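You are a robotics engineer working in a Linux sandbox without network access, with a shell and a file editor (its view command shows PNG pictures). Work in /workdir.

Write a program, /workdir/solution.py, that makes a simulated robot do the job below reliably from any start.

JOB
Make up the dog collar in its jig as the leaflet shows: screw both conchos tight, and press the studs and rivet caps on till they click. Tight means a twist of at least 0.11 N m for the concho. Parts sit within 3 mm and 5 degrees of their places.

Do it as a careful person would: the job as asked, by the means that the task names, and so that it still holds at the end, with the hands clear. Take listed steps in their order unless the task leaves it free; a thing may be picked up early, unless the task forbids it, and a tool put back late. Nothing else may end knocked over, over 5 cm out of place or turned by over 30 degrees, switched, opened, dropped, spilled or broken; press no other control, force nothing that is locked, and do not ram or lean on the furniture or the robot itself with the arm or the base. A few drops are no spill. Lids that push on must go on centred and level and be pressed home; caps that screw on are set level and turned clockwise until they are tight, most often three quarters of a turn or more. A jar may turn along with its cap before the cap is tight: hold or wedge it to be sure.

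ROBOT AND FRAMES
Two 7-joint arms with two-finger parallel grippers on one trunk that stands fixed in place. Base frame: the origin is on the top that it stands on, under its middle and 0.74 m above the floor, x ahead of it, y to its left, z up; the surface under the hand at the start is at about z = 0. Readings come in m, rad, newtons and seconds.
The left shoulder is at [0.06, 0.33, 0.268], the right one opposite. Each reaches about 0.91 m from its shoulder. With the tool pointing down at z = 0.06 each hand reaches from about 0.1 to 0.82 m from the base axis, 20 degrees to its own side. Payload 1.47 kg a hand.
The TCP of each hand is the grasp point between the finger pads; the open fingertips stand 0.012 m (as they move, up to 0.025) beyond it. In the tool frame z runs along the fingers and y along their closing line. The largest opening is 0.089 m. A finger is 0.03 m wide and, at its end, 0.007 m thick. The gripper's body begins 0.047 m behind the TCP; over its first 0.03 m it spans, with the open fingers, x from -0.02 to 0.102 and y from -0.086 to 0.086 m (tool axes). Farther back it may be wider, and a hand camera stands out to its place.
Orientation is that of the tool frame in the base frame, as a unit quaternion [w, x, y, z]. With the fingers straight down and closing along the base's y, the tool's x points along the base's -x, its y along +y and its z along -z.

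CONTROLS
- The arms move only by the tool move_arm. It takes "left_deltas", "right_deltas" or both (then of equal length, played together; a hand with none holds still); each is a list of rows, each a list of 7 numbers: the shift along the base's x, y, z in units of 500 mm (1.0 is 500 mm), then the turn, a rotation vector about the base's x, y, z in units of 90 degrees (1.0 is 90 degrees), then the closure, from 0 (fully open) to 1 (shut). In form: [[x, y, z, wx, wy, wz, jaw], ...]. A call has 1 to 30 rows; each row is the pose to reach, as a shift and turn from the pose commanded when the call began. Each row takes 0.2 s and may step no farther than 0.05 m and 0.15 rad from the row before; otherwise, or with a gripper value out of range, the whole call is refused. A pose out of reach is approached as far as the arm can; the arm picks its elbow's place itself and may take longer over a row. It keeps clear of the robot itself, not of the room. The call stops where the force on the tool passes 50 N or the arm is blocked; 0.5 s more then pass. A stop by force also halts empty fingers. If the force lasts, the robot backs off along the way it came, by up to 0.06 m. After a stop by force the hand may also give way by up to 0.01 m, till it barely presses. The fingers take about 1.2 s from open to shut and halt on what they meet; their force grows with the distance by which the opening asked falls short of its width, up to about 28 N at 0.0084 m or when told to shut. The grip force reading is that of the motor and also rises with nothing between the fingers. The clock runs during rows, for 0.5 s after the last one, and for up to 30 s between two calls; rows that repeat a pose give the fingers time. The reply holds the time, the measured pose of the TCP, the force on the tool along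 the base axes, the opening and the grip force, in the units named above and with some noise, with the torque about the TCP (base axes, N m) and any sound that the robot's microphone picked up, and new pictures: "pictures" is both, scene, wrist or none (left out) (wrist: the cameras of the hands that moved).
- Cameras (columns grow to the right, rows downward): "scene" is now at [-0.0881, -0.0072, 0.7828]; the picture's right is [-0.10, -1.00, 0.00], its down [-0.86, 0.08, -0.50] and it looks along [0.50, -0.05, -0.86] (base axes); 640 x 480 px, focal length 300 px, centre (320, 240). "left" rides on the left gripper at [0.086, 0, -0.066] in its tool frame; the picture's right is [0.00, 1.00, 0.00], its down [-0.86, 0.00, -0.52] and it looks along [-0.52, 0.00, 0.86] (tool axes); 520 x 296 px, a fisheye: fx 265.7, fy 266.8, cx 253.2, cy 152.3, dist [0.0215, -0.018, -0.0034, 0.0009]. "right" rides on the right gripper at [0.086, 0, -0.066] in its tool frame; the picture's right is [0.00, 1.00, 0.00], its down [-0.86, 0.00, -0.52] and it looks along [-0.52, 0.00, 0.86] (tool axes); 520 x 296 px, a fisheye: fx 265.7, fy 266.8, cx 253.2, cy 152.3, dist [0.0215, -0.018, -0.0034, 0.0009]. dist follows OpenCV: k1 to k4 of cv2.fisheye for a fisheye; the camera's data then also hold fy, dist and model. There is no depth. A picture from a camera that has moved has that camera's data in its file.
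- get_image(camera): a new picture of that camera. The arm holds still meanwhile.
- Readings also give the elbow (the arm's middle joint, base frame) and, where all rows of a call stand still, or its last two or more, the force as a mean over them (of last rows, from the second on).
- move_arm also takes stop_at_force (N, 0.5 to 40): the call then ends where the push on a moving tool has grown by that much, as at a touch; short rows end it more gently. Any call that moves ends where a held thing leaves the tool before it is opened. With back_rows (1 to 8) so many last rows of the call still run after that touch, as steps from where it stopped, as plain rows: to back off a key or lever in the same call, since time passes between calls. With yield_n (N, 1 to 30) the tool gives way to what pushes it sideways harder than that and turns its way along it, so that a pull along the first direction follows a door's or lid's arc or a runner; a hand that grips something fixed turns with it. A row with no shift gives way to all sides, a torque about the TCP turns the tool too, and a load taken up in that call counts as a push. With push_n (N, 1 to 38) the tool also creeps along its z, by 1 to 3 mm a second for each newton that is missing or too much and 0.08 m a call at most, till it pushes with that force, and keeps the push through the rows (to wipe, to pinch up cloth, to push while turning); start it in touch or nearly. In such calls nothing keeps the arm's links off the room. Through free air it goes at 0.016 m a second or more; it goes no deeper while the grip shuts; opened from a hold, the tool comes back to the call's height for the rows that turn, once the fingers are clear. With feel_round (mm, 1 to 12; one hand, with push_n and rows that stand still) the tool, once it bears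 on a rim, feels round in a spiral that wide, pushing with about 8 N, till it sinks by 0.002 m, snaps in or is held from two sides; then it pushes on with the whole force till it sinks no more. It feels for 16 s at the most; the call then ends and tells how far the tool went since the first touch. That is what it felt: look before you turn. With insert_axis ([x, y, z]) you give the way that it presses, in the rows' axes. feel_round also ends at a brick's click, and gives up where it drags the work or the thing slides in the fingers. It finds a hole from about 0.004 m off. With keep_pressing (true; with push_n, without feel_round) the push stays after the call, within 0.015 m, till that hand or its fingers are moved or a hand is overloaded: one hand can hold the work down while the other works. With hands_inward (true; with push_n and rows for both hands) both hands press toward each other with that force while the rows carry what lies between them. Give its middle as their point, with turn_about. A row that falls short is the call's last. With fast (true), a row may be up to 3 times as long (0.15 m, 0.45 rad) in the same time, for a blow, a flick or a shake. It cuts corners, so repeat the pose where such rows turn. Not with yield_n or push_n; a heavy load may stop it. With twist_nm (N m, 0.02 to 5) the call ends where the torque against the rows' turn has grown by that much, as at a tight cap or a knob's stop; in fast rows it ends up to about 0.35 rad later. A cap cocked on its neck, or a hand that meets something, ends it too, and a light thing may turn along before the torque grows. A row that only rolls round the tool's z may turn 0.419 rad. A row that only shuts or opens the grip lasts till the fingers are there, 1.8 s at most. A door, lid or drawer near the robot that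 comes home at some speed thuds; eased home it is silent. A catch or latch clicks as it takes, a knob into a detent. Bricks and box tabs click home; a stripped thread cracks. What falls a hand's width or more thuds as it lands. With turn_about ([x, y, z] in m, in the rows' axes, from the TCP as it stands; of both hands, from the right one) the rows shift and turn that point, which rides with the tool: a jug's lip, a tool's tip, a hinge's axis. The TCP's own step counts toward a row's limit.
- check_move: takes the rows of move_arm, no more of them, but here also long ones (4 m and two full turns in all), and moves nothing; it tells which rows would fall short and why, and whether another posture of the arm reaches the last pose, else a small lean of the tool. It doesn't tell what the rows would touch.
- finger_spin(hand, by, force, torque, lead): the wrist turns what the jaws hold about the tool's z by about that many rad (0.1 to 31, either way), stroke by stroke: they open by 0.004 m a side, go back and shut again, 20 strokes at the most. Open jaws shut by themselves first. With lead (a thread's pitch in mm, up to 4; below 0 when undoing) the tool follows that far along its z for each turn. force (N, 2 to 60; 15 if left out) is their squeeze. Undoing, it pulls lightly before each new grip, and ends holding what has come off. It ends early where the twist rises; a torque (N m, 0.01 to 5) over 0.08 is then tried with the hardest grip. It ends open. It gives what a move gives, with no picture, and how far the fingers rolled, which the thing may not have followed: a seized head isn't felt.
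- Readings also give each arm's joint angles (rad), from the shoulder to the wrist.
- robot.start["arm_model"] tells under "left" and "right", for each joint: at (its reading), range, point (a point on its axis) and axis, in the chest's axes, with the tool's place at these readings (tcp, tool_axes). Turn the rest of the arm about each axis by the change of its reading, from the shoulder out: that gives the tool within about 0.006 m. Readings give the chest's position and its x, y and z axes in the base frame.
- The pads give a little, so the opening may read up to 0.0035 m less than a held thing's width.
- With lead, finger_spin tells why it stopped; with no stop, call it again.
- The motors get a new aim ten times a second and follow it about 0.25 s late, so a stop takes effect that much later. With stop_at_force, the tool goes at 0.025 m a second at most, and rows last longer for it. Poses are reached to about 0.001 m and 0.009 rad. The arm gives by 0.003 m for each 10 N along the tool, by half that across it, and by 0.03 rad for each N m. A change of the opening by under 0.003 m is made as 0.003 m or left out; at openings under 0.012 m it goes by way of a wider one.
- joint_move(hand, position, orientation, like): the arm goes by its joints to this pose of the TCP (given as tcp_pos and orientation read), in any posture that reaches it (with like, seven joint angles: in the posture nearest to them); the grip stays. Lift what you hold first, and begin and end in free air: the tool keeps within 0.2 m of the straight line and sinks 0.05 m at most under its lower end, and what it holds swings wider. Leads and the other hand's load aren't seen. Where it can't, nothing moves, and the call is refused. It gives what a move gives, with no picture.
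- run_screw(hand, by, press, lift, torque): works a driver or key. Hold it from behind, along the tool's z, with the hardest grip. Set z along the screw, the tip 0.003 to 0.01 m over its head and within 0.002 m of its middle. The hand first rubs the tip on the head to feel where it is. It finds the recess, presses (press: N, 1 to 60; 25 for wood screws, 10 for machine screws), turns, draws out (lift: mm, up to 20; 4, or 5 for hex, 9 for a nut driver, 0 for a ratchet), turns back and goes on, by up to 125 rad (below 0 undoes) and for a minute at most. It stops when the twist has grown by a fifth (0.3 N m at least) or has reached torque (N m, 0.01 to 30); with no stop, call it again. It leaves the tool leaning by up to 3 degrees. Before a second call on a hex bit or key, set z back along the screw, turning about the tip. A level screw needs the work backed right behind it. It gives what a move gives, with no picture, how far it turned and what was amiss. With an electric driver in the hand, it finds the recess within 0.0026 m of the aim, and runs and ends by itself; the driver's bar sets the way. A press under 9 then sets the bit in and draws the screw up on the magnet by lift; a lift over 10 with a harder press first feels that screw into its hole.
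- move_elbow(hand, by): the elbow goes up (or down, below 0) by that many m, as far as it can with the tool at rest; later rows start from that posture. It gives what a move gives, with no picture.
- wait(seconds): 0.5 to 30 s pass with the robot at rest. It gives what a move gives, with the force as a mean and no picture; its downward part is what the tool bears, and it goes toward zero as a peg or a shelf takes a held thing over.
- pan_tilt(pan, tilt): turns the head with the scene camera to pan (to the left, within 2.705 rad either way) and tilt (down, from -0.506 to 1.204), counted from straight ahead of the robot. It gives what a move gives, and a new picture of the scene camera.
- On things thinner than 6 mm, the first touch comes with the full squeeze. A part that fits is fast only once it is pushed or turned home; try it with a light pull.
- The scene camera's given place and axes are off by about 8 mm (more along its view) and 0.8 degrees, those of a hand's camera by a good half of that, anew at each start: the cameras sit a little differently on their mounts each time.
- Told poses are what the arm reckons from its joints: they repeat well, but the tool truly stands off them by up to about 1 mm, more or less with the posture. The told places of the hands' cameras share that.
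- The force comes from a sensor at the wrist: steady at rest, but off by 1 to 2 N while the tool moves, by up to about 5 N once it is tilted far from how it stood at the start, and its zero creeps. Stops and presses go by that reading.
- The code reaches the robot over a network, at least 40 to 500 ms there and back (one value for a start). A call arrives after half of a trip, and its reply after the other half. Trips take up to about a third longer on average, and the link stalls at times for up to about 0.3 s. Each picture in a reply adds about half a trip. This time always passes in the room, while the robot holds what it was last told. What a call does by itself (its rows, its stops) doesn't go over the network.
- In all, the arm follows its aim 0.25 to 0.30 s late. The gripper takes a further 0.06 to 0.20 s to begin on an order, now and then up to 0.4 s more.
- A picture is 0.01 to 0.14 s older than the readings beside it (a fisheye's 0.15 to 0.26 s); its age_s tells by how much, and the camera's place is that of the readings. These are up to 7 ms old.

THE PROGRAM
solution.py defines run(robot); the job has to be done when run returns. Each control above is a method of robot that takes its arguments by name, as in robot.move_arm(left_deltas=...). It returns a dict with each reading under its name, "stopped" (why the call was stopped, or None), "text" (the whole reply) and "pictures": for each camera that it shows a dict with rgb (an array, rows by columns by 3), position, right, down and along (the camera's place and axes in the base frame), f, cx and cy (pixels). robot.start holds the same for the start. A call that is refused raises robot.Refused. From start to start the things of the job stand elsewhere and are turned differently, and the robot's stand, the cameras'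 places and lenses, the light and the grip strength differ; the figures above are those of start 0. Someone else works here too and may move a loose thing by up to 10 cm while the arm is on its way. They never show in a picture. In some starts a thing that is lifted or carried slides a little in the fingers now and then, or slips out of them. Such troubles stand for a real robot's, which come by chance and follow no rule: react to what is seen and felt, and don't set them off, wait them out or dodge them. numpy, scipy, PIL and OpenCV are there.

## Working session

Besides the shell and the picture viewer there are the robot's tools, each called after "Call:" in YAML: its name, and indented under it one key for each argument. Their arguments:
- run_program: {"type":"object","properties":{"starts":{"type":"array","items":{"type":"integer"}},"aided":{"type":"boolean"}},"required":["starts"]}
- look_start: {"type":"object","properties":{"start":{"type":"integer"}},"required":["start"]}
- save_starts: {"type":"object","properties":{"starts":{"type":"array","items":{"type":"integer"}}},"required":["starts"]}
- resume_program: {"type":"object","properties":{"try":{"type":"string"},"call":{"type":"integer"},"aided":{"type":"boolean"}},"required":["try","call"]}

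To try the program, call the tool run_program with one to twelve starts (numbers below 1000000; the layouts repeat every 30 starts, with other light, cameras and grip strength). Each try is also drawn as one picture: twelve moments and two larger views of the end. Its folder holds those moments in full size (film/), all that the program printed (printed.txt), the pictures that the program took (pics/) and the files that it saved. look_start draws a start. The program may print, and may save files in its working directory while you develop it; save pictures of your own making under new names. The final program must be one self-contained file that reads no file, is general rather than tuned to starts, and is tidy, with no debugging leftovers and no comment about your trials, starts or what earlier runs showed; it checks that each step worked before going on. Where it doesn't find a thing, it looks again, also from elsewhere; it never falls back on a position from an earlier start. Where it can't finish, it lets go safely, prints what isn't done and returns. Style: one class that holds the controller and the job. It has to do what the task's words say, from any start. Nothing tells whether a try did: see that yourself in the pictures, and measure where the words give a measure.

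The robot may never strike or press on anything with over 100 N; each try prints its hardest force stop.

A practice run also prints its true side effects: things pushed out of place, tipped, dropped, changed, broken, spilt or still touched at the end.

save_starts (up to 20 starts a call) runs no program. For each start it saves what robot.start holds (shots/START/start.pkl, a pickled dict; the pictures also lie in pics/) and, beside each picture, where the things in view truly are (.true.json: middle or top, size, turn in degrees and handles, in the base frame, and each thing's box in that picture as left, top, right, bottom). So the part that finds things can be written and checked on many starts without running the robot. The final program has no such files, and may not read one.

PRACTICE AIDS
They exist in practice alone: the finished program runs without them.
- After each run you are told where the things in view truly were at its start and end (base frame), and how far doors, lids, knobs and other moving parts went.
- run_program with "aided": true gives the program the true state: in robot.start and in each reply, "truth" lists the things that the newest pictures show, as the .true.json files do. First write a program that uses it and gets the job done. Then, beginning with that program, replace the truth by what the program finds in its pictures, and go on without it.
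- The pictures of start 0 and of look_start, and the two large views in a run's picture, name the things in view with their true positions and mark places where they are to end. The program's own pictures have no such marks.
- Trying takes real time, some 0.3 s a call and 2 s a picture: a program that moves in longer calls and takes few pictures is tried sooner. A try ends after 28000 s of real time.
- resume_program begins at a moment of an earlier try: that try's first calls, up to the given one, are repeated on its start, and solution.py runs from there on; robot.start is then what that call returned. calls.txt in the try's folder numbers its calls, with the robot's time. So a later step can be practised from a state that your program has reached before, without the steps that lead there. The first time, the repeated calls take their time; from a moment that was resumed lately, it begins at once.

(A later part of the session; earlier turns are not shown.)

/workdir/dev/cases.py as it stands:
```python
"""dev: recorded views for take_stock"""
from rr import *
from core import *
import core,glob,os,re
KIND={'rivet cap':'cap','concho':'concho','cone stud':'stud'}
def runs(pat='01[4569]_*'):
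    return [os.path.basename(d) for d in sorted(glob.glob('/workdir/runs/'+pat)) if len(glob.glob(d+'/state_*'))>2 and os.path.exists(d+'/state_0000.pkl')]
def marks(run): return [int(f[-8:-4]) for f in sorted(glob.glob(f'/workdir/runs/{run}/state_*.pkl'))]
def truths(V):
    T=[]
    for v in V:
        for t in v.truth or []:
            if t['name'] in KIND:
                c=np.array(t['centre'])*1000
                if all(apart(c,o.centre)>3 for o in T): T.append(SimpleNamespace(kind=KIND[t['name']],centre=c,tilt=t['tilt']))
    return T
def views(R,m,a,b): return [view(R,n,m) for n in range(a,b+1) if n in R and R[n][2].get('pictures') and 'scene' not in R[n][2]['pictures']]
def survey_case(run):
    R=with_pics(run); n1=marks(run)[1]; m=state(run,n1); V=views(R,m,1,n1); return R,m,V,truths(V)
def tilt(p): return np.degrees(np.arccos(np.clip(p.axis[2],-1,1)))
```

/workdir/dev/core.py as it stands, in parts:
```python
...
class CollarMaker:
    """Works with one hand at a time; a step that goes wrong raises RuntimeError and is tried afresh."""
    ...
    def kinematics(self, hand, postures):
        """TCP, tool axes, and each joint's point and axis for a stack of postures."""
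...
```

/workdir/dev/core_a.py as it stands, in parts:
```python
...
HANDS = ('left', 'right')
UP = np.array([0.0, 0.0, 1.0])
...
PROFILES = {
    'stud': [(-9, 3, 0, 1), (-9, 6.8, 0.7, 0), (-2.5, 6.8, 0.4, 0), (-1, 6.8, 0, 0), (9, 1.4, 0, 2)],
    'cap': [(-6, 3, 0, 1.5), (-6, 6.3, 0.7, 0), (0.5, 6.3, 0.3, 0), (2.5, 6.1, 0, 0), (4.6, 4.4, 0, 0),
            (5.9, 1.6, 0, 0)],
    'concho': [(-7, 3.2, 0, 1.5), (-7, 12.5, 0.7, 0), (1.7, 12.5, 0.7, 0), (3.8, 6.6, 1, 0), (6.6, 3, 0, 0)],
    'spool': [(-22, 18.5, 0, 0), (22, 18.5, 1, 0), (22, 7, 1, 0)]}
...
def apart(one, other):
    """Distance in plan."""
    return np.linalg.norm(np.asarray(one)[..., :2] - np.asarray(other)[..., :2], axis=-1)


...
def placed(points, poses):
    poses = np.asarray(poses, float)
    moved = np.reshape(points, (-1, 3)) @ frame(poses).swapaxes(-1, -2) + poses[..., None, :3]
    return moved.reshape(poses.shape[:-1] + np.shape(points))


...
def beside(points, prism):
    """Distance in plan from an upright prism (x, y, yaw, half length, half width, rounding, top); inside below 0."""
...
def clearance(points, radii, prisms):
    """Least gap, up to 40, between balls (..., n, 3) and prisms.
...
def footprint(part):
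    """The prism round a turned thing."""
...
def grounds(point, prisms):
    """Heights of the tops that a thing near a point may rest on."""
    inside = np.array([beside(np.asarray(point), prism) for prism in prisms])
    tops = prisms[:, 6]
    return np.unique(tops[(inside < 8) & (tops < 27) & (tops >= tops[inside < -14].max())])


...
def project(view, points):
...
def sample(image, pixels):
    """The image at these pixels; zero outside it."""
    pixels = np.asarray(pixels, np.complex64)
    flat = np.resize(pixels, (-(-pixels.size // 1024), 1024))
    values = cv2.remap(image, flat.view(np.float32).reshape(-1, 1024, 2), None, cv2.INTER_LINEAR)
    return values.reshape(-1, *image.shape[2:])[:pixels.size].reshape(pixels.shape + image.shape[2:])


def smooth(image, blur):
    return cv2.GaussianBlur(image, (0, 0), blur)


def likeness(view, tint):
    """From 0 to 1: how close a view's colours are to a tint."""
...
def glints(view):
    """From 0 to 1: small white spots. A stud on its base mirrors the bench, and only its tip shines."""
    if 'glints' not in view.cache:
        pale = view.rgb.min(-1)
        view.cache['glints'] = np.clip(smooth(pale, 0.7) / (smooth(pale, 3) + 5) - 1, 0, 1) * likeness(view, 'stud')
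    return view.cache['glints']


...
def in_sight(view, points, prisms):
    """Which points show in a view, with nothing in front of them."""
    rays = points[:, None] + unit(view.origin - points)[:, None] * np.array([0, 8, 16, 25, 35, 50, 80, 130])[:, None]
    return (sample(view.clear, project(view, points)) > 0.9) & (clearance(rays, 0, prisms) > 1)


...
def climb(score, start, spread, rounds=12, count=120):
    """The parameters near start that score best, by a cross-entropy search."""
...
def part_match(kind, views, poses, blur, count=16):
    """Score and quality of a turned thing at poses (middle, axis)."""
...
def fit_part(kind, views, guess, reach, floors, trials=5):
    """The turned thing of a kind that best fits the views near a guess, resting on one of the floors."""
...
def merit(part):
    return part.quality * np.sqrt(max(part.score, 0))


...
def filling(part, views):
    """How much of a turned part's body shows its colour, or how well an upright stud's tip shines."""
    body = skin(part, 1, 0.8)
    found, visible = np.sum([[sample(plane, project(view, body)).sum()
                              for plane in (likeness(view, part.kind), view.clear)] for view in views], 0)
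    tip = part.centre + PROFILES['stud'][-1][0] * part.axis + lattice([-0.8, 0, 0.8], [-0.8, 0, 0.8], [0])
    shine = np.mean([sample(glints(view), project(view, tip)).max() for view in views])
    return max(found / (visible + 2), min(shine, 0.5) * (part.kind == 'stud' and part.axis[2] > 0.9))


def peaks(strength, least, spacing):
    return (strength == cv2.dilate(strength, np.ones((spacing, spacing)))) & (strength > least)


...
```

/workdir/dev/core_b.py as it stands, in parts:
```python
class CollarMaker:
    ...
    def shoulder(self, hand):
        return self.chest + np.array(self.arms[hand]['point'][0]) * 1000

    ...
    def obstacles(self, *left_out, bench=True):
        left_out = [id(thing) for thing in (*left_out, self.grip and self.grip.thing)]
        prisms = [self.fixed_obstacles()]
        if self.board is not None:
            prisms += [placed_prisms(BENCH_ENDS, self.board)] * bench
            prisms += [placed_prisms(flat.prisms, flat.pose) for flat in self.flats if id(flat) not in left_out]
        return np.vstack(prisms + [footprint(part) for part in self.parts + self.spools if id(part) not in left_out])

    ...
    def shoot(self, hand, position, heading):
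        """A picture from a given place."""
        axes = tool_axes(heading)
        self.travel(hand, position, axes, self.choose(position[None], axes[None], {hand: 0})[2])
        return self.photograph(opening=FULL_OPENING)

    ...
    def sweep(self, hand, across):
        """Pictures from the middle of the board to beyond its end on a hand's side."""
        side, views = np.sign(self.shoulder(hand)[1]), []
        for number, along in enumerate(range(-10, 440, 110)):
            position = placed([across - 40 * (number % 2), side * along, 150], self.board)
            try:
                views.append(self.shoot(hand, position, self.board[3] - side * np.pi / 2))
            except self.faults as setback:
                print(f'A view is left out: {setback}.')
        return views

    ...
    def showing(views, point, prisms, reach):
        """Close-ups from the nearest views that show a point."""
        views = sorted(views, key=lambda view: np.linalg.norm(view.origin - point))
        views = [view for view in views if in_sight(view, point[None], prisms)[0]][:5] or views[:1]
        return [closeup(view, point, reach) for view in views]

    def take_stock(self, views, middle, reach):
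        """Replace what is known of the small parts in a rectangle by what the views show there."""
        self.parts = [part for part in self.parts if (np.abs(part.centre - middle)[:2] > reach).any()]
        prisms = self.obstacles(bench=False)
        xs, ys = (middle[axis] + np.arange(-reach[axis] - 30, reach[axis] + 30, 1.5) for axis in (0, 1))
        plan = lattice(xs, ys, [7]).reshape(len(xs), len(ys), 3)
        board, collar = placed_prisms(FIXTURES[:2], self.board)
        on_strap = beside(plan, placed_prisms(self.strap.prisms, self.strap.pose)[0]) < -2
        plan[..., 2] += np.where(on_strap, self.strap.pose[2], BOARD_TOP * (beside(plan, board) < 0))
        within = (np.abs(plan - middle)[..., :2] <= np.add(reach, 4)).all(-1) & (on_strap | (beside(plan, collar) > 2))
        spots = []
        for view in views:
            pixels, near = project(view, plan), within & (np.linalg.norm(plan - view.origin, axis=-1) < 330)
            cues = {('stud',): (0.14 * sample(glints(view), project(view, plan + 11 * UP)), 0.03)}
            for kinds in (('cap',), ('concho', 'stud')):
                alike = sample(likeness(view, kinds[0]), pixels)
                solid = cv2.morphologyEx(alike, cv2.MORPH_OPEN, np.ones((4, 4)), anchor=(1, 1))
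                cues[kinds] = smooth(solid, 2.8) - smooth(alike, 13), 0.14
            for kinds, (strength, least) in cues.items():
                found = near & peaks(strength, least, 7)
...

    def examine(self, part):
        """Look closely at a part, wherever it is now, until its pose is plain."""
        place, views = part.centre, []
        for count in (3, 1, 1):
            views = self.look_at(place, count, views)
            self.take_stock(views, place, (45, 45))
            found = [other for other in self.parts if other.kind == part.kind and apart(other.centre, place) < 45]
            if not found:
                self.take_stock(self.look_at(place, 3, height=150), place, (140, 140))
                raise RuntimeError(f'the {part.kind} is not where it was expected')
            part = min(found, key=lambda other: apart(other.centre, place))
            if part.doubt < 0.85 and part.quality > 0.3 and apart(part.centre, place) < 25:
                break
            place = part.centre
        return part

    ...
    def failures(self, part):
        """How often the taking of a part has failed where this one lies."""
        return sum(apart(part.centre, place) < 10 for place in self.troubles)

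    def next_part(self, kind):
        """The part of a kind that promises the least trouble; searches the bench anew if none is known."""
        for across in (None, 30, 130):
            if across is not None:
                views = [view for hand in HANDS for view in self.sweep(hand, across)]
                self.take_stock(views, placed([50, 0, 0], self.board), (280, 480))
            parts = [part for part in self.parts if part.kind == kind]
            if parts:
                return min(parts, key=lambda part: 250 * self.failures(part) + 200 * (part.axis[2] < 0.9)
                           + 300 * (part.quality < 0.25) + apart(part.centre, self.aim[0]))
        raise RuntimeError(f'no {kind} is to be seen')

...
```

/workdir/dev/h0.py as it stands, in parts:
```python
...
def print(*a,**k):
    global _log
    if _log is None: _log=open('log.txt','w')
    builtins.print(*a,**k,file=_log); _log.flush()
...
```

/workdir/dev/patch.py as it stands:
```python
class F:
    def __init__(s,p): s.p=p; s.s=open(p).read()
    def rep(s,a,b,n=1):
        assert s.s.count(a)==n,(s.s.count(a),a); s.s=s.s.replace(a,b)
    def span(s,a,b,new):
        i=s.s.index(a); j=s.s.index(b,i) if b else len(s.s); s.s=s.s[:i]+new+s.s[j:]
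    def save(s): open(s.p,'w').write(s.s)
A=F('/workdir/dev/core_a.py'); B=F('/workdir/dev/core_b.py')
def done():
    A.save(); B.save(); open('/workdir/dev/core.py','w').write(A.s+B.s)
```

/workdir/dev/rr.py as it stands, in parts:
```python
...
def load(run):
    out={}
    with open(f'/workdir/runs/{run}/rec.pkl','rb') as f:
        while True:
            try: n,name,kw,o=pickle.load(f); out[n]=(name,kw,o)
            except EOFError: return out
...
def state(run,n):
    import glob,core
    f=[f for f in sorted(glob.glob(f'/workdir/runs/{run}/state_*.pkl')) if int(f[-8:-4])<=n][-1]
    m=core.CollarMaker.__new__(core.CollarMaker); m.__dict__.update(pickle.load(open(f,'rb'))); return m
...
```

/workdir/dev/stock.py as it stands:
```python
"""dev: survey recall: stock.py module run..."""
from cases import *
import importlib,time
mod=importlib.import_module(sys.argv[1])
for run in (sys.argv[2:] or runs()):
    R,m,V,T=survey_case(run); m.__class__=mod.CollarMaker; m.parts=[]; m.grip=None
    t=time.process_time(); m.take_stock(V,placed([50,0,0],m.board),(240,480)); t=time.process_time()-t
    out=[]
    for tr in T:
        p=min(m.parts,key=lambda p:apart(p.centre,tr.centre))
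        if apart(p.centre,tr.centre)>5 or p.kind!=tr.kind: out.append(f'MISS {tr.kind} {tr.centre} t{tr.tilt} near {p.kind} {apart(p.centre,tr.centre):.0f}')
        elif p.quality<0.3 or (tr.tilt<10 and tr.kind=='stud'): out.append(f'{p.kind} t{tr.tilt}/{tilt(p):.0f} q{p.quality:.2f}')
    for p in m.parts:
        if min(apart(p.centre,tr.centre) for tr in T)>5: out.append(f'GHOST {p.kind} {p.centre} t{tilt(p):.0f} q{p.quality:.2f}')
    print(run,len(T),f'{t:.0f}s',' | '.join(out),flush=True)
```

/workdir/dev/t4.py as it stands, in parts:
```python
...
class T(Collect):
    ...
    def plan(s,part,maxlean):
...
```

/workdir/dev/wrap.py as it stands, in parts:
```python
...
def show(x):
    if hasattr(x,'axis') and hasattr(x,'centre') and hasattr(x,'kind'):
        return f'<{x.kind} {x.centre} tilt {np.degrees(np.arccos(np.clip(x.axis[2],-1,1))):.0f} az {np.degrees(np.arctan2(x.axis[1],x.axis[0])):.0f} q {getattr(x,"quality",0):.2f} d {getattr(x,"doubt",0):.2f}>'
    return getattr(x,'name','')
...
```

```bash
sleep 120; cat /tmp/s_old.txt; echo; cat /tmp/s_new.txt
```

```text
014_start18 10 53s stud t0/0 q0.32 | stud t0/1 q0.52
014_start9 10 49s stud t90/90 q0.25 | stud t90/90 q0.23
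015_start18 10 57s stud t0/0 q0.34 | stud t0/0 q0.53
015_start19 10 36s stud t0/1 q0.41 | MISS stud [ 354. -296.    6.] t119 near stud 75 | MISS stud [ 243. -275.   19.] t90 near stud 8 | GHOST stud [ 237.7 -280.6   17.6] t119 q0.22
016_start72 10 29s cap t88/89 q0.29 | MISS stud [319. 222.  19.] t90 near concho 11 | GHOST concho [314.2 231.6  14.1] t51 q0.22 | GHOST concho [ 302.8 -428.7   23.5] t122 q0.21
016_start77 10 42s stud t118/119 q0.25 | stud t90/52 q0.19
016_start83 10 38s stud t90/87 q0.29 | MISS stud [ 386. -385.   19.] t90 near concho 6 | MISS stud [ 307. -392.    6.] t119 near concho 45 | MISS stud [268. 281.   7.] t101 near stud 7 | GHOST stud [265.6 287.5  10.5] t59 q0.28 | GHOST concho [ 383.  -390.1   14.3] t64 q0.23
016_start89 10 44s MISS stud [331. 323.  19.] t90 near cap 96 | stud t119/122 q0.27 | MISS stud [ 391. -346.    7.] t90 near concho 27
019_start102 10 36s stud t90/90 q0.27
019_start107 10 36s stud t118/120 q0.22 | stud t90/90 q0.25 | MISS stud [ 400. -345.    7.] t90 near stud 90 | GHOST concho [ 308.  -327.9   24.9] t35 q0.22
019_start60 10 27s MISS stud [365. 292.   6.] t119 near stud 6 | GHOST stud [358.8 292.7   5.6] t119 q0.25
019_start68 10 51s stud t119/119 q0.22
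019_start71 10 40s MISS concho [345.  43.  19.] t0 near concho 7 | stud t90/35 q0.20 | stud t90/90 q0.26 | stud t90/90 q0.19 | stud t118/121 q0.19 | GHOST concho [347.8  36.4  24.6] t95 q0.40
019_start76 10 34s 
019_start87 10 62s concho t164/164 q0.29 | stud t90/90 q0.29 | stud t0/119 q0.18
019_start88 10 34s stud t90/46 q0.30

014_start18 10 84s stud t0/0 q0.32 | stud t0/1 q0.52
014_start9 10 68s stud t90/90 q0.25 | stud t90/90 q0.23
015_start18 10 81s stud t0/0 q0.34 | stud t0/0 q0.53
015_start19 10 53s stud t0/1 q0.41 | MISS stud [ 354. -296.    6.] t119 near stud 75
016_start72 10 75s cap t88/89 q0.29 | GHOST concho [ 302.8 -428.7   23.5] t122 q0.21
016_start77 10 70s stud t118/119 q0.25 | stud t90/89 q0.18
016_start83 10 64s stud t90/87 q0.29 | MISS stud [ 386. -385.   19.] t90 near concho 6 | MISS stud [ 307. -392.    6.] t119 near stud 6 | GHOST concho [ 383.  -390.1   14.3] t64 q0.23 | GHOST stud [ 301.3 -392.    11.2] t44 q0.24
016_start89 10 73s MISS stud [331. 323.  19.] t90 near stud 7 | stud t119/122 q0.27 | MISS stud [ 391. -346.    7.] t90 near concho 27 | GHOST stud [ 333.5 -337.2   17.6] t119 q0.22 | GHOST stud [336.3 317.8  23.3] t36 q0.27 | GHOST stud [ 523.1 -147.1    7.1] t132 q0.18 | GHOST stud [543.1 249.7  11.2] t45 q0.31 | GHOST stud [529.7  83.5  23.4] t90 q0.27
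019_start102 10 60s stud t90/86 q0.29
019_start107 10 55s stud t118/120 q0.22 | stud t90/90 q0.25 | MISS stud [ 400. -345.    7.] t90 near stud 90 | GHOST concho [ 308.  -327.9   24.9] t35 q0.22
```

```bash
cd /workdir/dev; cat > miss.py <<'E'
from cases import *
rows=[]
for run,P in [('015_start19',(354,-296,6)),('016_start83',(307,-392,6)),('016_start83',(386,-385,19)),('016_start89',(391,-346,7)),('016_start89',(331,323,19)),('019_start107',(400,-345,7)),('019_start71',(345,43,19))]:
    R,m,V,T=survey_case(run); P=np.array(P,float); ims=[]
    for v in sorted(V,key=lambda v:np.linalg.norm(v.origin-P)):
        px=project(v,P); d=np.linalg.norm(v.origin-P)
        if d<380 and sample(v.clear,np.array([px]))[0]>0.5:
            h=int(28*266/d); c=(float(px.real),float(px.imag))
            im=cv2.resize(cv2.getRectSubPix(v.rgb,(2*h,2*h),c)[...,::-1].astype(np.uint8),(130,130),interpolation=cv2.INTER_CUBIC)
            lk=cv2.resize(cv2.getRectSubPix(likeness(v,'stud').astype(np.float32),(2*h,2*h),c),(130,130))
            im=np.hstack([im,np.dstack([lk*255]*3).astype(np.uint8)]); cv2.putText(im,f'{v.n} d{d:.0f}',(2,12),0,0.45,(0,255,255)); ims.append(im)
    ims=ims[:4]; ims+=[np.zeros((130,260,3),np.uint8)]*(4-len(ims)); rows.append(np.hstack(ims))
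cv2.imwrite('out.png',np.vstack(rows))
E
./py miss.py; tail -7 /tmp/s_new.txt
```

```text
015_start19 10 53s stud t0/1 q0.41 | MISS stud [ 354. -296.    6.] t119 near stud 75
016_start72 10 75s cap t88/89 q0.29 | GHOST concho [ 302.8 -428.7   23.5] t122 q0.21
016_start77 10 70s stud t118/119 q0.25 | stud t90/89 q0.18
016_start83 10 64s stud t90/87 q0.29 | MISS stud [ 386. -385.   19.] t90 near concho 6 | MISS stud [ 307. -392.    6.] t119 near stud 6 | GHOST concho [ 383.  -390.1   14.3] t64 q0.23 | GHOST stud [ 301.3 -392.    11.2] t44 q0.24
016_start89 10 73s MISS stud [331. 323.  19.] t90 near stud 7 | stud t119/122 q0.27 | MISS stud [ 391. -346.    7.] t90 near concho 27 | GHOST stud [ 333.5 -337.2   17.6] t119 q0.22 | GHOST stud [336.3 317.8  23.3] t36 q0.27 | GHOST stud [ 523.1 -147.1    7.1] t132 q0.18 | GHOST stud [543.1 249.7  11.2] t45 q0.31 | GHOST stud [529.7  83.5  23.4] t90 q0.27
019_start102 10 60s stud t90/86 q0.29
019_start107 10 55s stud t118/120 q0.22 | stud t90/90 q0.25 | MISS stud [ 400. -345.    7.] t90 near stud 90 | GHOST concho [ 308.  -327.9   24.9] t35 q0.22
```

View /workdir/dev/out.png

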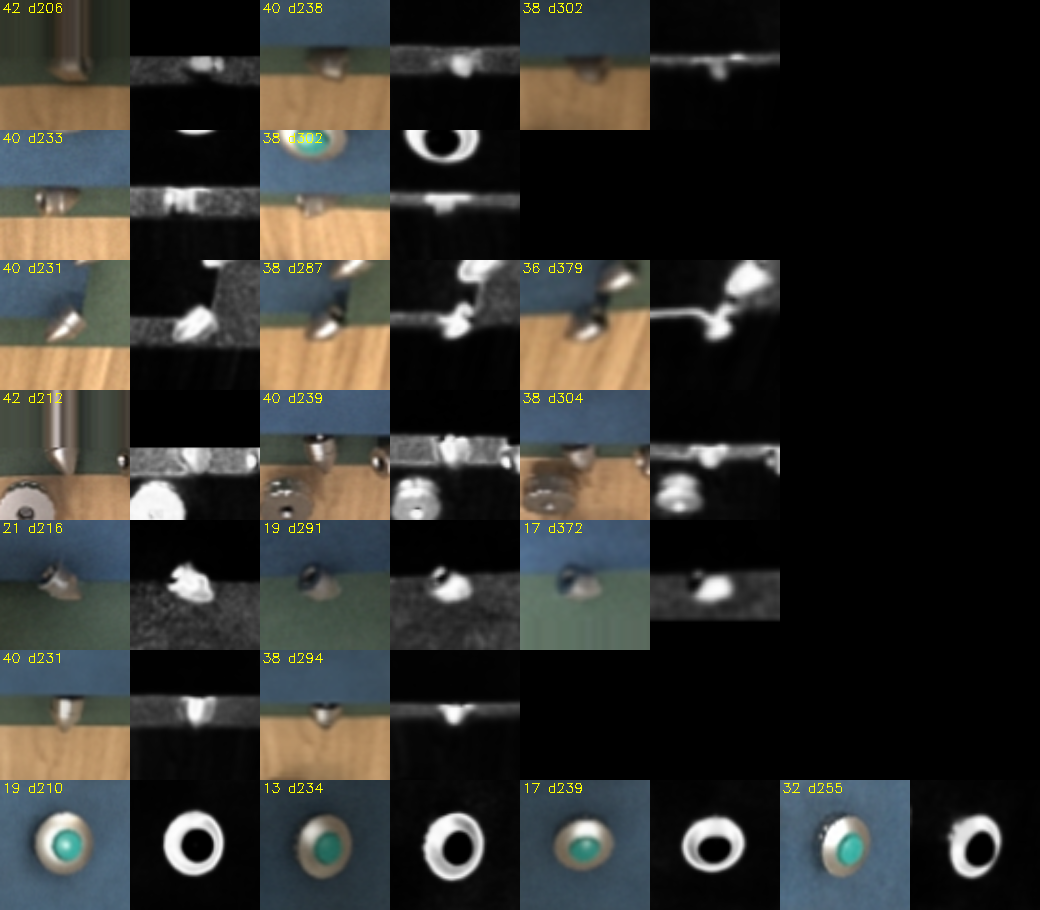

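```bash
sleep 200; tail -6 /tmp/s_new.txt
```

```text
016_start89 10 73s MISS stud [331. 323.  19.] t90 near stud 7 | stud t119/122 q0.27 | MISS stud [ 391. -346.    7.] t90 near concho 27 | GHOST stud [ 333.5 -337.2   17.6] t119 q0.22 | GHOST stud [336.3 317.8  23.3] t36 q0.27 | GHOST stud [ 523.1 -147.1    7.1] t132 q0.18 | GHOST stud [543.1 249.7  11.2] t45 q0.31 | GHOST stud [529.7  83.5  23.4] t90 q0.27
019_start102 10 60s stud t90/86 q0.29
019_start107 10 55s stud t118/120 q0.22 | stud t90/90 q0.25 | MISS stud [ 400. -345.    7.] t90 near stud 90 | GHOST concho [ 308.  -327.9   24.9] t35 q0.22
019_start60 10 64s GHOST stud [ 480.6 -140.2   27.6] t50 q0.31
019_start68 10 75s stud t119/119 q0.22 | GHOST stud [522.3 203.8  25.6] t0 q0.18
019_start71 10 66s MISS concho [345.  43.  19.] t0 near concho 7 | stud t90/35 q0.20 | stud t90/90 q0.26 | stud t90/90 q0.19 | stud t118/121 q0.19 | GHOST concho [347.8  36.4  24.6] t95 q0.40
```

```bash
cd /workdir/dev; tail -3 /tmp/s_new.txt; pkill -f stock.py; cat > p2.py <<'E'
from patch import *
B.span('''        spots = []
        for view in views:''','''    def examine(''','''        shines = [sample(glints(view), project(view, plan + 11 * UP)) for view in views]
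        agreed = np.sum(np.array(shines) > 0.15, 0) > 1
        spots = []
        for view, shine in zip(views, shines):
            pixels, near = project(view, plan), within & (np.linalg.norm(plan - view.origin, axis=-1) < 330)
            cues = [('stud', 0.14 * shine * agreed, 0.03)]
            for kind in ('cap', 'concho', 'stud'):
                alike = sample(likeness(view, kind), pixels)
                solid = cv2.morphologyEx(alike, cv2.MORPH_OPEN, np.ones((4, 4)), anchor=(1, 1))
                cues.append((kind, smooth(solid, 0.42 * PROFILES[kind][1][1]) - smooth(alike, 13), 0.14))
            for kind, strength, least in cues:
                found = near & peaks(strength, least, 7)
                if found.any():
                    found[found] = (in_sight(view, plan[found], prisms)
                                    & (clearance(plan[found][:, None] - 5 * UP, 0, prisms) > 3.5))
                    spots += [(*spot, kind, view) for spot in zip(strength[found], plan[found])]
        tried = []
        for _, point, kind, view in sorted(spots, key=lambda spot: -spot[0]):
            unsure = [part for part in self.parts if part.quality < (0.3 if part.kind == kind else 0.45)]
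            if (all(apart(point, other) > 5 for other, sort in tried if sort == kind)
                    and in_sight(view, point[None], self.obstacles(*unsure, bench=False))[0]):
                tried.append((point, kind))
                self.try_part(kind, self.showing(views, point, self.obstacles(*unsure, bench=False), 36), point)

    def try_part(self, kind, views, point):
        """Note a part of a kind near a point if it fits the views, and fits better than what was seen there."""
        floors = grounds(point, self.obstacles(*self.parts))
        part = fit_part(kind, views, point, 4, floors)
        if part.quality > 0.12 and apart(part.centre, point) > 4:
            part = max(part, fit_part(kind, views, part.centre, 2, floors), key=merit)
        rivals = [min(beside(part.centre, footprint(other)), beside(other.centre, footprint(part))) < 3
                  for other in self.parts]
        if part.quality > 0.17 and all(merit(part) > merit(other) for other in compress(self.parts, rivals)):
            self.parts = [*compress(self.parts, np.logical_not(rivals)), part]

''')
done()
E
./py p2.py; (./py stock.py core 019_start87 019_start71 016_start89 019_start60 019_start68 019_start76 > /tmp/s_a.txt 2>&1 &) ; ./py stock.py core 016_start83 016_start72 015_start19 019_start107 014_start9 019_start88 > /tmp/s_b.txt 2>&1; cat /tmp/s_a.txt /tmp/s_b.txt
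```

```text
019_start68 10 75s stud t119/119 q0.22 | GHOST stud [522.3 203.8  25.6] t0 q0.18
019_start71 10 66s MISS concho [345.  43.  19.] t0 near concho 7 | stud t90/35 q0.20 | stud t90/90 q0.26 | stud t90/90 q0.19 | stud t118/121 q0.19 | GHOST concho [347.8  36.4  24.6] t95 q0.40
019_start76 10 52s 
019_start87 10 62s concho t164/164 q0.29 | stud t90/90 q0.29 | stud t0/119 q0.18
019_start71 10 61s stud t90/88 q0.23 | stud t90/90 q0.26 | stud t90/90 q0.19 | stud t118/121 q0.19
016_start89 10 53s MISS stud [331. 323.  19.] t90 near stud 9 | MISS stud [ 391. -346.    7.] t90 near stud 7 | GHOST stud [ 393.3 -339.1   17.6] t119 q0.18 | GHOST stud [ 333.5 -337.2   17.6] t119 q0.22 | GHOST stud [336.  316.   23.1] t48 q0.22 | GHOST stud [529.7  83.5  23.4] t90 q0.27
019_start60 10 39s 
019_start68 10 52s stud t119/119 q0.22
016_start83 10 52s stud t90/87 q0.29 | MISS stud [ 386. -385.   19.] t90 near concho 6 | MISS stud [ 307. -392.    6.] t119 near concho 45 | GHOST concho [ 383.  -389.9   14.3] t64 q0.23
016_start72 10 57s cap t88/89 q0.29 | GHOST stud [ 303.  -434.6   18.8] t90 q0.19
015_start19 10 46s stud t0/1 q0.41 | MISS stud [ 354. -296.    6.] t119 near stud 75
019_start107 10 47s stud t118/120 q0.22 | stud t90/91 q0.25 | MISS stud [ 400. -345.    7.] t90 near stud 90
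014_start9 10 58s stud t90/90 q0.25 | stud t90/90 q0.23
019_start88 10 52s 
```

```bash
cd /workdir/dev; cat > d87.py <<'E'
from cases import *
from wrap import show
run='019_start87'
R,m,V,T=survey_case(run); P=np.array([377,-349,9.])
def spy(kind,views,guess,reach,floors,trials=5,f=core.fit_part):
    p=f(kind,views,guess,reach,floors,trials)
    tr=SimpleNamespace(kind='stud',centre=P,axis=UP); s,q=part_match('stud',views,np.r_[P,UP][None],0.4)
    best=climb(lambda ps:part_match('stud',views,ps,0.4)[0],np.r_[P,UP],[1,1,0,0,0,0]); s,q=part_match('stud',views,best[None],0.4); tr.centre=best[:3]
    print('  fit',guess,len(views),show(p),f'score {p.score:.1f} fill {filling(p,views):.2f}',f'| truth {best[:3]} score {s[0]:.1f} q {q[0]:.2f} fill {filling(tr,views):.2f}'); return p
core.fit_part=spy
for a,b in [(1,42),(233,238),(243,248),(487,494),(538,546),(660,703)]:
    V=views(R,m,a,b); m=state(run,max(a,42)); m.grip=None; print(a,b,len(V)); m.take_stock(V,P,(12,12)); print([show(p) for p in m.parts if apart(p.centre,P)<30])
E
./py d87.py
```

```text
1 42 18
  fit [ 374. -346.    7.] 5 <stud [ 377.  -351.9    5.6] tilt 119 az -94 q 0.14 d 0.49> score 16.9 fill 0.30 | truth [ 377.1 -349.7    9. ] score 13.3 q 0.45 fill 0.30
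  fit [ 377.  -351.9    5.6] 5 <stud [ 377.  -351.8    5.6] tilt 119 az -94 q 0.14 d 0.82> score 17.3 fill 0.30 | truth [ 377.1 -349.7    9. ] score 13.3 q 0.45 fill 0.30
[]
233 238 3
  fit [ 366.5 -346.     7. ] 3 <stud [ 362.2 -344.1    6.9] tilt 89 az 2 q 0.09 d 0.00> score -1.3 fill 0.37 | truth [ 377.2 -349.3    9. ] score 22.7 q 0.56 fill 0.50
  fit [ 384.5 -347.5    7. ] 3 <stud [ 379.9 -350.6    5.6] tilt 119 az -25 q 0.10 d 0.63> score 7.7 fill 0.28 | truth [ 377.2 -349.3    9. ] score 22.7 q 0.56 fill 0.50
  fit [ 362. -343.    7.] 3 <stud [ 366.8 -341.3    6.8] tilt 90 az 24 q 0.10 d 0.00> score 1.9 fill 0.36 | truth [ 377.2 -349.3    9. ] score 22.7 q 0.56 fill 0.50
  fit [ 377.  -350.5    7. ] 3 <stud [ 377.1 -349.4    9.2] tilt 2 az 171 q 0.29 d 0.25> score 23.3 fill 0.50 | truth [ 377.2 -349.4    9. ] score 22.7 q 0.56 fill 0.50
['<stud [ 377.1 -349.4    9.2] tilt 2 az 171 q 0.29 d 0.25>']
243 248 3
  fit [ 387.5 -349.     7. ] 3 <stud [ 381.6 -346.     6.8] tilt 90 az -83 q 0.08 d 0.66> score 3.0 fill 0.26 | truth [ 377.  -349.6    9. ] score 21.7 q 0.54 fill 0.48
  fit [ 363.5 -344.5    7. ] 3 <stud [ 367.8 -343.9    6.8] tilt 90 az -92 q 0.07 d 0.00> score -3.2 fill 0.31 | truth [ 377.  -349.6    9. ] score 21.7 q 0.55 fill 0.48
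  fit [ 377. -349.    7.] 3 <stud [ 377.  -349.6    9. ] tilt 0 az 63 q 0.26 d 0.20> score 22.3 fill 0.49 | truth [ 377.  -349.6    9. ] score 21.7 q 0.54 fill 0.48
['<stud [ 377.  -349.6    9. ] tilt 0 az 63 q 0.26 d 0.20>']
487 494 4
  fit [ 375.5 -347.5    7. ] 3 <stud [ 377.3 -349.6    7.2] tilt 88 az 112 q 0.21 d 0.94> score 20.0 fill 0.36 | truth [ 376.5 -348.8    9. ] score 17.2 q 0.49 fill 0.35
  fit [ 383.  -347.5    7. ] 3 <stud [ 377.6 -351.1    6. ] tilt 111 az -70 q 0.18 d 0.79> score 18.9 fill 0.37 | truth [ 376.5 -348.8    9. ] score 17.2 q 0.49 fill 0.35
  fit [ 377.6 -351.1    6. ] 3 <stud [ 377.1 -349.2    7.3] tilt 87 az 111 q 0.21 d 0.94> score 19.9 fill 0.36 | truth [ 376.5 -348.8    9. ] score 17.2 q 0.49 fill 0.35
['<stud [ 377.1 -349.2    7.3] tilt 87 az 111 q 0.21 d 0.94>']
538 546 4
  fit [ 363.5 -343.     7. ] 4 <stud [ 373.6 -347.1    6.8] tilt 90 az 147 q 0.11 d 0.00> score 2.2 fill 0.36 | truth [ 376.8 -349.     9. ] score 20.3 q 0.53 fill 0.49
  fit [ 369.5 -346.     7. ] 4 <stud [ 374.8 -347.5    5.6] tilt 119 az 144 q 0.12 d 0.00> score 6.3 fill 0.35 | truth [ 376.8 -349.     9. ] score 20.3 q 0.53 fill 0.49
  fit [ 374.8 -347.5    5.6] 4 <stud [ 376.8 -349.1    9.1] tilt 1 az -164 q 0.27 d 0.34> score 20.8 fill 0.48 | truth [ 376.8 -349.     9. ] score 20.3 q 0.53 fill 0.49
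  fit [ 377. -349.    7.] 4 <stud [ 376.8 -349.1    9.1] tilt 1 az -161 q 0.27 d 0.33> score 20.9 fill 0.48 | truth [ 376.8 -349.     9. ] score 20.3 q 0.53 fill 0.49
['<stud [ 376.8 -349.1    9.1] tilt 1 az -164 q 0.27 d 0.34>']
660 703 20
  fit [ 366.5 -347.5    7. ] 5 <stud [ 375.7 -342.7    5.6] tilt 119 az 167 q 0.14 d 0.00> score 1.3 fill 0.43 | truth [ 377.3 -349.6    9. ] score 7.1 q 0.35 fill 0.34
  fit [ 375.7 -342.7    5.6] 5 <stud [ 375.6 -342.6    5.6] tilt 119 az 168 q 0.14 d 0.69> score 3.9 fill 0.43 | truth [ 377.3 -349.6    9. ] score 7.1 q 0.35 fill 0.34
  fit [ 371.  -344.5    7. ] 5 <stud [ 375.7 -342.8    5.6] tilt 119 az 168 q 0.14 d 0.97> score 4.8 fill 0.41 | truth [ 377.1 -350.3    9. ] score 10.7 q 0.40 fill 0.33
  fit [ 375.7 -342.8    5.6] 5 <stud [ 375.8 -342.9    5.6] tilt 119 az 162 q 0.13 d 0.57> score 5.1 fill 0.41 | truth [ 377.1 -350.3    9. ] score 10.7 q 0.40 fill 0.33
  fit [ 377.  -350.5    7. ] 5 <stud [ 377.3 -349.9    9.1] tilt 1 az 83 q 0.14 d 0.44> score 8.8 fill 0.34 | truth [ 377.3 -349.6    9. ] score 7.1 q 0.35 fill 0.34
[]
```

```bash
cd /workdir/dev; cat > p3.py <<'E'
from patch import *
A.rep("min(shine, 0.5) * (part.kind","min(1.3 * shine, 0.7) * (part.kind")
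B.span('''        """Pictures from the middle of the board to beyond''','''            except self.faults as setback:
                print(f'A view''','''        """Pictures from the middle of the board to beyond its end on a hand's side, and one back into its lee."""
        side, views = np.sign(self.shoulder(hand)[1]), []
        for number, along in enumerate((-10, 100, 210, 320, 430, 370)):
            position = placed([across - 40 * (number % 2), side * along, 150], self.board)
            try:
                views.append(self.shoot(hand, position, self.board[3] + side * np.pi * (0.5 if number == 5 else -0.5)))
''')
B.rep("def take_stock(self, views, middle, reach):","def take_stock(self, views, middle, reach, least=0.17):")
B.rep('''            for kind, strength, least in cues:
                found = near & peaks(strength, least, 7)''','''            for kind, strength, threshold in cues:
                found = near & peaks(strength, threshold, 7)''')
B.rep('''            if (all(apart(point, other) > 5 for other, sort in tried if sort == kind)
                    and in_sight(view, point[None], self.obstacles(*unsure, bench=False))[0]):
                tried.append((point, kind))
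                self.try_part(kind, self.showing(views, point, self.obstacles(*unsure, bench=False), 36), point)

    def try_part(self, kind, views, point):''','''            prisms = self.obstacles(*unsure, bench=False)
            if (all(apart(point, other) > 5 for other, sort in tried if sort == kind)
                    and in_sight(view, point[None], prisms)[0]):
                tried.append((point, kind))
                self.try_part(kind, self.showing(views, point, prisms, 36), point, least)

    def try_part(self, kind, views, point, least):''')
B.rep("if part.quality > 0.17 and all(merit","if part.quality > least and all(merit")
B.span('''        """The part of a kind that promises''','''        raise RuntimeError(f'no {kind} is''','''        """The part of a kind that promises the least trouble.

        If none is known, the bench is searched anew, and then faint likenesses are followed up too.
        """
        views = []
        for across, least in ((None, None), (30, 0.17), (130, 0.11)):
            if across:
                views += [view for hand in HANDS for view in self.sweep(hand, across)]
                self.take_stock(views, placed([50, 0, 0], self.board), (280, 480), least)
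            parts = [part for part in self.parts if part.kind == kind]
            if parts:
                return min(parts, key=lambda part: 250 * self.failures(part) + 200 * (part.axis[2] < 0.9)
                           + 3000 * max(0.3 - part.quality, 0) + apart(part.centre, self.aim[0]))
''')
done()
E
./py p3.py; cat refs.py; grep -h -B1 -A3 REFUSED ../runs/019*/log.txt | cut -c1-330
```

```text
from rr import *
import core,glob,os
from core import *
np.set_printoptions(precision=2,suppress=True,linewidth=200)
seen=set(); acc=[]; ref=[]
for d in sorted(glob.glob('/workdir/runs/01[4-9]_*')+glob.glob('/workdir/runs/02*')):
    run=os.path.basename(d)
    if not os.path.exists(d+'/rec.pkl'): continue
    R=load(run); n0=min(R); m=core.CollarMaker.__new__(core.CollarMaker)
    if 'arm_model' not in R[n0][2]: continue
    m.arms=R[n0][2]['arm_model']; m.chest=np.array(R[n0][2]['chest position'])*1000; last=R[n0][2]
    for n in sorted(R):
        name,kw,o=R[n]
        if name=='joint_move':
            h=kw['hand']; q0=np.array(last[h+'_joint angles']); q=np.array(kw['like']); oth=np.array(last[HANDS[h=='left']+'_joint angles'])
            if 'refused' in o:
                ref.append((run,n,h,q0,q,oth))
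                key=(run,tuple(q.round(1)))
                if key not in seen and len(sys.argv)>1:
                    seen.add(key); tcp,T,pts,_=m.kinematics(h,q[None]); print(run,n,h,'from',q0,'to',q,'tcp',tcp[0].round(),'z',T[0,:,2],'x',T[0,:,0],'wrist',pts[0,5].round(),'elbow',pts[0,3].round())
            else: acc.append((run,n,h,q0,np.array(o[h+'_joint angles']),oth))
        if 'refused' not in o: last=o
print(len(acc),len(ref)); pickle.dump((acc,ref,m.arms,m.chest),open('refs.pkl','wb'))
print(m.arms['left']['range'])
for h in HANDS:
    q=np.r_[PARKED,0]; tcp,T,pts,_=m.kinematics(h,q[None]); print(h,tcp,pts[0].round().tolist())
 holds [-9.   0.  19.4] [0.0, 0.0, -1.0] direct True margin 9.0
   REFUSED 252 joint_move it found no way there; nothing moved
!! SETBACK 252 fasten put_on travel no clear route for the right arm
 let go 256 at [ 329.2 -140.    39.2] lean -0 <concho [ 329.2 -130.9   20. ] tilt 0 az -45 q 0.63 d 0.41> F [-0.1, -0.1, -0.1]
== 258 t=565 cpu=82 fasten concho on post 8
--
 holds [-0.   0.  19.2] [0.0, 0.0, -1.0] direct True margin 9.0
   REFUSED 249 joint_move it found no way there; nothing moved
!! SETBACK 249 fasten put_on travel no clear route for the right arm
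 let go 253 at [ 364.7 -113.1   38.2] lean 0 <concho [ 364.7 -113.1   20. ] tilt 0 az 60 q 0.79 d 0.34> F [-0.5, 0.3, -0.6]
== 255 t=558 cpu=84 fasten concho on post 8
--
 examined 238 <concho [ 268.1 -372.     7.2] tilt 164 az 70 q 0.42 d 0.65> TRUE concho [ 268. -372.    7.] tilt 164 yaw -112.0 err [ 0.1 -0.   0.2]
   REFUSED 241 joint_move it found no way there; nothing moved
!! SETBACK 241 fasten take_part take_part travel no clear route for the right arm
== 241 t=556 cpu=108 fasten concho on post 8
 examined 248 <concho [ 268.2 -372.5    7.2] tilt 164 az 60 q 0.49 d 0.58> TRUE concho [ 268. -372.    7.] tilt 164 yaw -112.0 err [ 0.2 -0.5  0.2]
```

```bash
cd /workdir/dev; ./py refs.py 1 | grep -E "019|^[0-9]|^\[" | cut -c1-330; cat > rj.py <<'E'
import pickle,numpy as np
np.set_printoptions(precision=2,suppress=True,linewidth=200)
acc,ref,arms,chest=pickle.load(open('refs.pkl','rb'))
d=np.array([np.abs(a[4]-a[3]) for a in acc]); print(d.max(0)); 
for a in sorted(acc,key=lambda a:-abs(a[4][6]-a[3][6]))[:8]: print(a[0],a[1],a[2],a[3],a[4])
E
./py rj.py
```

```text
014_start18 365 right from [ 1.28  0.7  -0.01  1.38 -0.42  1.49  1.89] to [ 1.4   0.96  0.    1.35 -0.87  1.71  2.48] tcp [339. 124.  71.] z [ 0.66 -0.66 -0.37] x [ 0.26 -0.26  0.93] wrist [160. 237. 220.] elbow [107. -64. 393.]
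014_start18 979 left from [ 0.87  0.33  0.07  2.04 -0.12  1.03 -0.25] to [ 1.17  0.91  0.    1.42 -0.64  1.85  2.66] tcp [370.  -3.  72.] z [ 0.24  0.9  -0.37] x [0.1  0.36 0.93] wrist [ 283. -190.  226.] elbow [164.  88. 406.]
014_start18 981 left from [ 0.87  0.31  0.07  2.03 -0.12  1.05 -0.26] to [ 1.21  0.93 -0.    1.37 -0.6   1.88  2.67] tcp [346. -19.  72.] z [ 0.24  0.9  -0.37] x [0.1  0.36 0.93] wrist [ 260. -206.  227.] elbow [153.  80. 400.]
014_start18 983 left from [ 0.87  0.31  0.07  2.03 -0.12  1.05 -0.26] to [ 1.27  0.8  -0.    1.63 -0.76  1.7   2.64] tcp [352. -16.  72.] z [ 0.46  0.8  -0.37] x [0.19 0.32 0.93] wrist [ 218. -174.  226.] elbow [134.  95. 435.]
014_start18 988 left from [ 0.87  0.31  0.07  2.03 -0.12  1.05 -0.26] to [ 1.33  0.7   0.    1.82 -0.92  1.55  2.62] tcp [348. -29.  72.] z [ 0.66  0.66 -0.37] x [0.26 0.26 0.93] wrist [ 177. -146.  225.] elbow [114. 108. 459.]
014_start18 991 left from [ 0.87  0.31  0.07  2.03 -0.12  1.05 -0.26] to [ 1.26  0.85 -0.    1.53 -0.77  1.72  2.6 ] tcp [364. -32.  72.] z [ 0.46  0.8  -0.37] x [0.19 0.32 0.93] wrist [ 228. -190.  225.] elbow [139.  87. 421.]
014_start18 992 left from [ 0.87  0.31  0.07  2.03 -0.12  1.05 -0.26] to [ 1.2   0.95 -0.    1.35 -0.62  1.88  2.66] tcp [358. -19.  72.] z [ 0.24  0.9  -0.37] x [0.1  0.36 0.93] wrist [ 271. -206.  226.] elbow [158.  80. 396.]
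014_start18 997 left from [ 0.87  0.31  0.07  2.03 -0.12  1.05 -0.26] to [ 1.2   0.88  0.    1.47 -0.6   1.84  2.69] tcp [346.  -3.  72.] z [ 0.24  0.9  -0.37] x [0.1  0.36 0.93] wrist [ 261. -190.  228.] elbow [154.  88. 413.]
014_start18 1004 left from [ 0.87  0.31  0.07  2.03 -0.12  1.05 -0.26] to [ 1.29  0.79 -0.    1.65 -0.74  1.7   2.65] tcp [340. -16.  72.] z [ 0.46  0.8  -0.37] x [0.19 0.32 0.93] wrist [ 207. -175.  226.] elbow [129.  95. 437.]
014_start18 1006 left from [ 0.87  0.31  0.07  2.03 -0.12  1.05 -0.26] to [ 1.19  1.02  0.    1.22 -0.63  1.93  2.62] tcp [370. -35.  72.] z [ 0.24  0.9  -0.37] x [0.1  0.36 0.93] wrist [ 280. -222.  225.] elbow [163.  73. 376.]
014_start18 1008 left from [ 0.87  0.31  0.07  2.03 -0.12  1.05 -0.26] to [ 1.3   0.67 -0.    1.88 -0.94  1.51  2.63] tcp [360. -13.  72.] z [ 0.66  0.66 -0.37] x [0.26 0.26 0.93] wrist [ 189. -131.  226.] elbow [120. 116. 466.]
014_start18 1795 left from [ 1.1   0.53 -0.02  1.64 -0.28  1.48  1.76] to [ 1.37  1.01 -0.    1.24 -0.7   1.88  2.57] tcp [319. -91.  73.] z [ 0.46  0.8  -0.37] x [0.19 0.32 0.93] wrist [ 180. -248.  224.] elbow [116.  60. 380.]
014_start9 426 right from [ 1.28  0.17 -0.02  2.23  0.01  0.75  0.73] to [ 1.39  0.28 -0.    2.07  0.    0.79  0.35] tcp [149. 167. 102.] z [ 0.  0. -1.] x [ 0.5   0.87 -0.  ] wrist [135.  93. 349.] elbow [  83. -200.  535.]
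014_start9 776 left from [ 1.27  0.73  0.02  1.41 -0.02  1.01  0.24] to [1.33 0.72 0.   1.42 0.   1.   2.37] tcp [ 215. -289.   88.] z [ 0.  0. -1.] x [ 0.5   0.87 -0.  ] wrist [ 196. -216.  335.] elbow [116. 105. 454.]
014_start9 790 left from [ 1.26  0.9   0.02  1.13 -0.02  1.11 -0.18] to [ 1.34  0.7   0.    1.39 -0.42  1.51  1.15] tcp [ 281. -169.  120.] z [ 0.31  0.48 -0.82] x [ 0.93 -0.35  0.14] wrist [ 191. -220.  357.] elbow [113. 107. 458.]
014_start9 993 left from [ 1.    0.19  0.06  2.26 -0.08  0.77 -0.49] to [ 1.28  0.98 -0.    1.25 -0.53  1.92  2.68] tcp [311. -60.  73.] z [ 0.23  0.87 -0.44] x [0.11 0.42 0.9 ] wrist [ 229. -237.  243.] elbow [138.  69. 389.]
016_start77 336 right from [ 1.27  0.76 -0.01  1.38  0.    1.    1.78] to [ 1.33  0.73 -0.    1.59 -0.67  0.45  1.12] tcp [254. 346.  75.] z [ 0.36  0.34 -0.87] x [0.63 0.59 0.5 ] wrist [190. 192. 273.] elbow [ 117. -102.  451.]
016_start77 348 right from [ 1.24  0.89  0.03  1.15 -0.02  1.1  -0.83] to [ 1.31  0.76 -0.    1.52 -0.21  0.55 -2.66] tcp [254. 345.  75.] z [ 0.19  0.29 -0.94] x [-0.52 -0.78 -0.34] wrist [202. 203. 284.] elbow [122. -99. 445.]
016_start77 576 right from [ 1.26  0.76 -0.    1.38  0.    1.    1.78] to [ 1.32  0.73 -0.    1.61 -0.65  0.42  1.06] tcp [254. 346.  75.] z [ 0.35  0.36 -0.87] x [0.6  0.62 0.5 ] wrist [194. 188. 271.] elbow [ 119. -103.  452.]
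016_start77 612 right from [ 1.19  0.93  0.03  1.08 -0.02  1.14 -0.35] to [ 1.31  0.76  0.    1.52 -0.21  0.55 -2.65] tcp [254. 345.  75.] z [ 0.19  0.28 -0.94] x [-0.52 -0.78 -0.34] wrist [202. 203. 284.] elbow [121. -99. 445.]
016_start77 626 right from [-0.86 -0.82 -0.01  2.64 -0.01  1.32 -1.87] to [ 1.31  0.72  0.    1.62 -0.62  0.38  0.97] tcp [254. 347.  75.] z [ 0.32  0.38 -0.87] x [0.56 0.66 0.5 ] wrist [198. 184. 268.] elbow [ 121. -104.  453.]
019_start102 252 right from [-0.52 -0.62  0.02  2.39  0.01  1.38  1.08] to [-0.84  1.41  2.37  2.27 -0.87  2.02  0.09] tcp [ 301. -151.  300.] z [ 0.  0. -1.] x [-0.  1. -0.] wrist [ 308. -227.  547.] elbow [ 276. -517.  352.]
019_start71 249 right from [-0.15 -0.72  0.01  2.44  0.01  1.42  2.33] to [-1.23  1.09  2.36  2.32 -0.68  1.72 -0.2 ] tcp [ 305. -157.  300.] z [ 0.  0. -1.] x [ 0.  1. -0.] wrist [ 290. -231.  547.] elbow [ 176. -545.  438.]
019_start87 241 right from [ 1.44  1.34 -2.4   2.35  0.78  1.94 -2.91] to [ 1.82  1.96 -1.81  2.98  1.4   1.99 -2.89] tcp [ 267. -369.   74.] z [-0.  0. -1.] x [-0.17  0.99 -0.  ] wrist [ 236. -299.  321.] elbow [ 42. -50. 169.]
3127 79
[[-3.05433, 3.05433], [-2.02458, 2.05949], [-3.05433, 3.05433], [-0.05236, 3.15905], [-3.05433, 3.05433], [-1.65806, 3.10669], [-3.05433, 3.05433]]
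[2.23 2.07 2.39 1.62 1.77 1.48 5.15]
014_start18 193 right [ 0.54 -0.11  0.04  2.65  0.01  0.6   2.67] [ 0.46  0.08  0.04  2.45 -0.01  0.6  -2.48]
014_start18 526 right [ 0.92  0.03  0.21  2.42 -0.01  0.68 -2.52] [ 1.15  0.15  0.08  2.31 -0.02  0.68  2.55]
016_start72 25 right [-0.92 -0.82  0.03  2.64  0.02  1.32 -2.4 ] [ 0.55 -0.26  0.06  2.55  0.02  0.85  2.39]
016_start72 6 left [-0.85 -0.82 -0.03  2.64 -0.02  1.32 -2.37] [ 0.89  0.22  0.07  2.   -0.02  0.93  2.42]
019_start88 6 left [-0.87 -0.82 -0.01  2.64 -0.01  1.32 -2.38] [0.95 0.24 0.   1.98 0.   0.93 2.4 ]
014_start9 25 right [-0.89 -0.82  0.    2.64  0.    1.32 -2.39] [ 0.79 -0.15  0.11  2.45  0.02  0.85  2.39]
016_start83 6 left [-0.86 -0.82 -0.02  2.64 -0.01  1.32 -2.38] [ 0.78 -0.03  0.17  2.31  0.    0.86  2.4 ]
014_start18 6 left [-0.83 -0.82 -0.04  2.63 -0.03  1.32 -2.37] [ 0.82 -0.01  0.16  2.29 -0.    0.86  2.4 ]
```

```bash
cd /workdir/dev; cat > rj.py <<'E'
import pickle,numpy as np
from core import *
np.set_printoptions(precision=2,suppress=True,linewidth=200)
acc,ref,arms,chest=pickle.load(open('refs.pkl','rb'))
m=CollarMaker.__new__(CollarMaker); m.arms=arms; m.chest=chest
for a in acc:
    if a[0][:3] in('016','019') and abs(a[4][2])>1.0:
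        tcp,T,pts,_=m.kinematics(a[2],a[4][None]); print(a[0],a[1],a[2],a[4],tcp[0].round(),'elbow',pts[0,3].round())
E
./py rj.py | head -60; ./lg 019_start102 232 290 200
```

```text
019_start87 240 right [ 1.44  1.34 -2.4   2.35  0.78  1.94 -2.91] [ 330. -385.  299.] elbow [132. -61. 373.]
```

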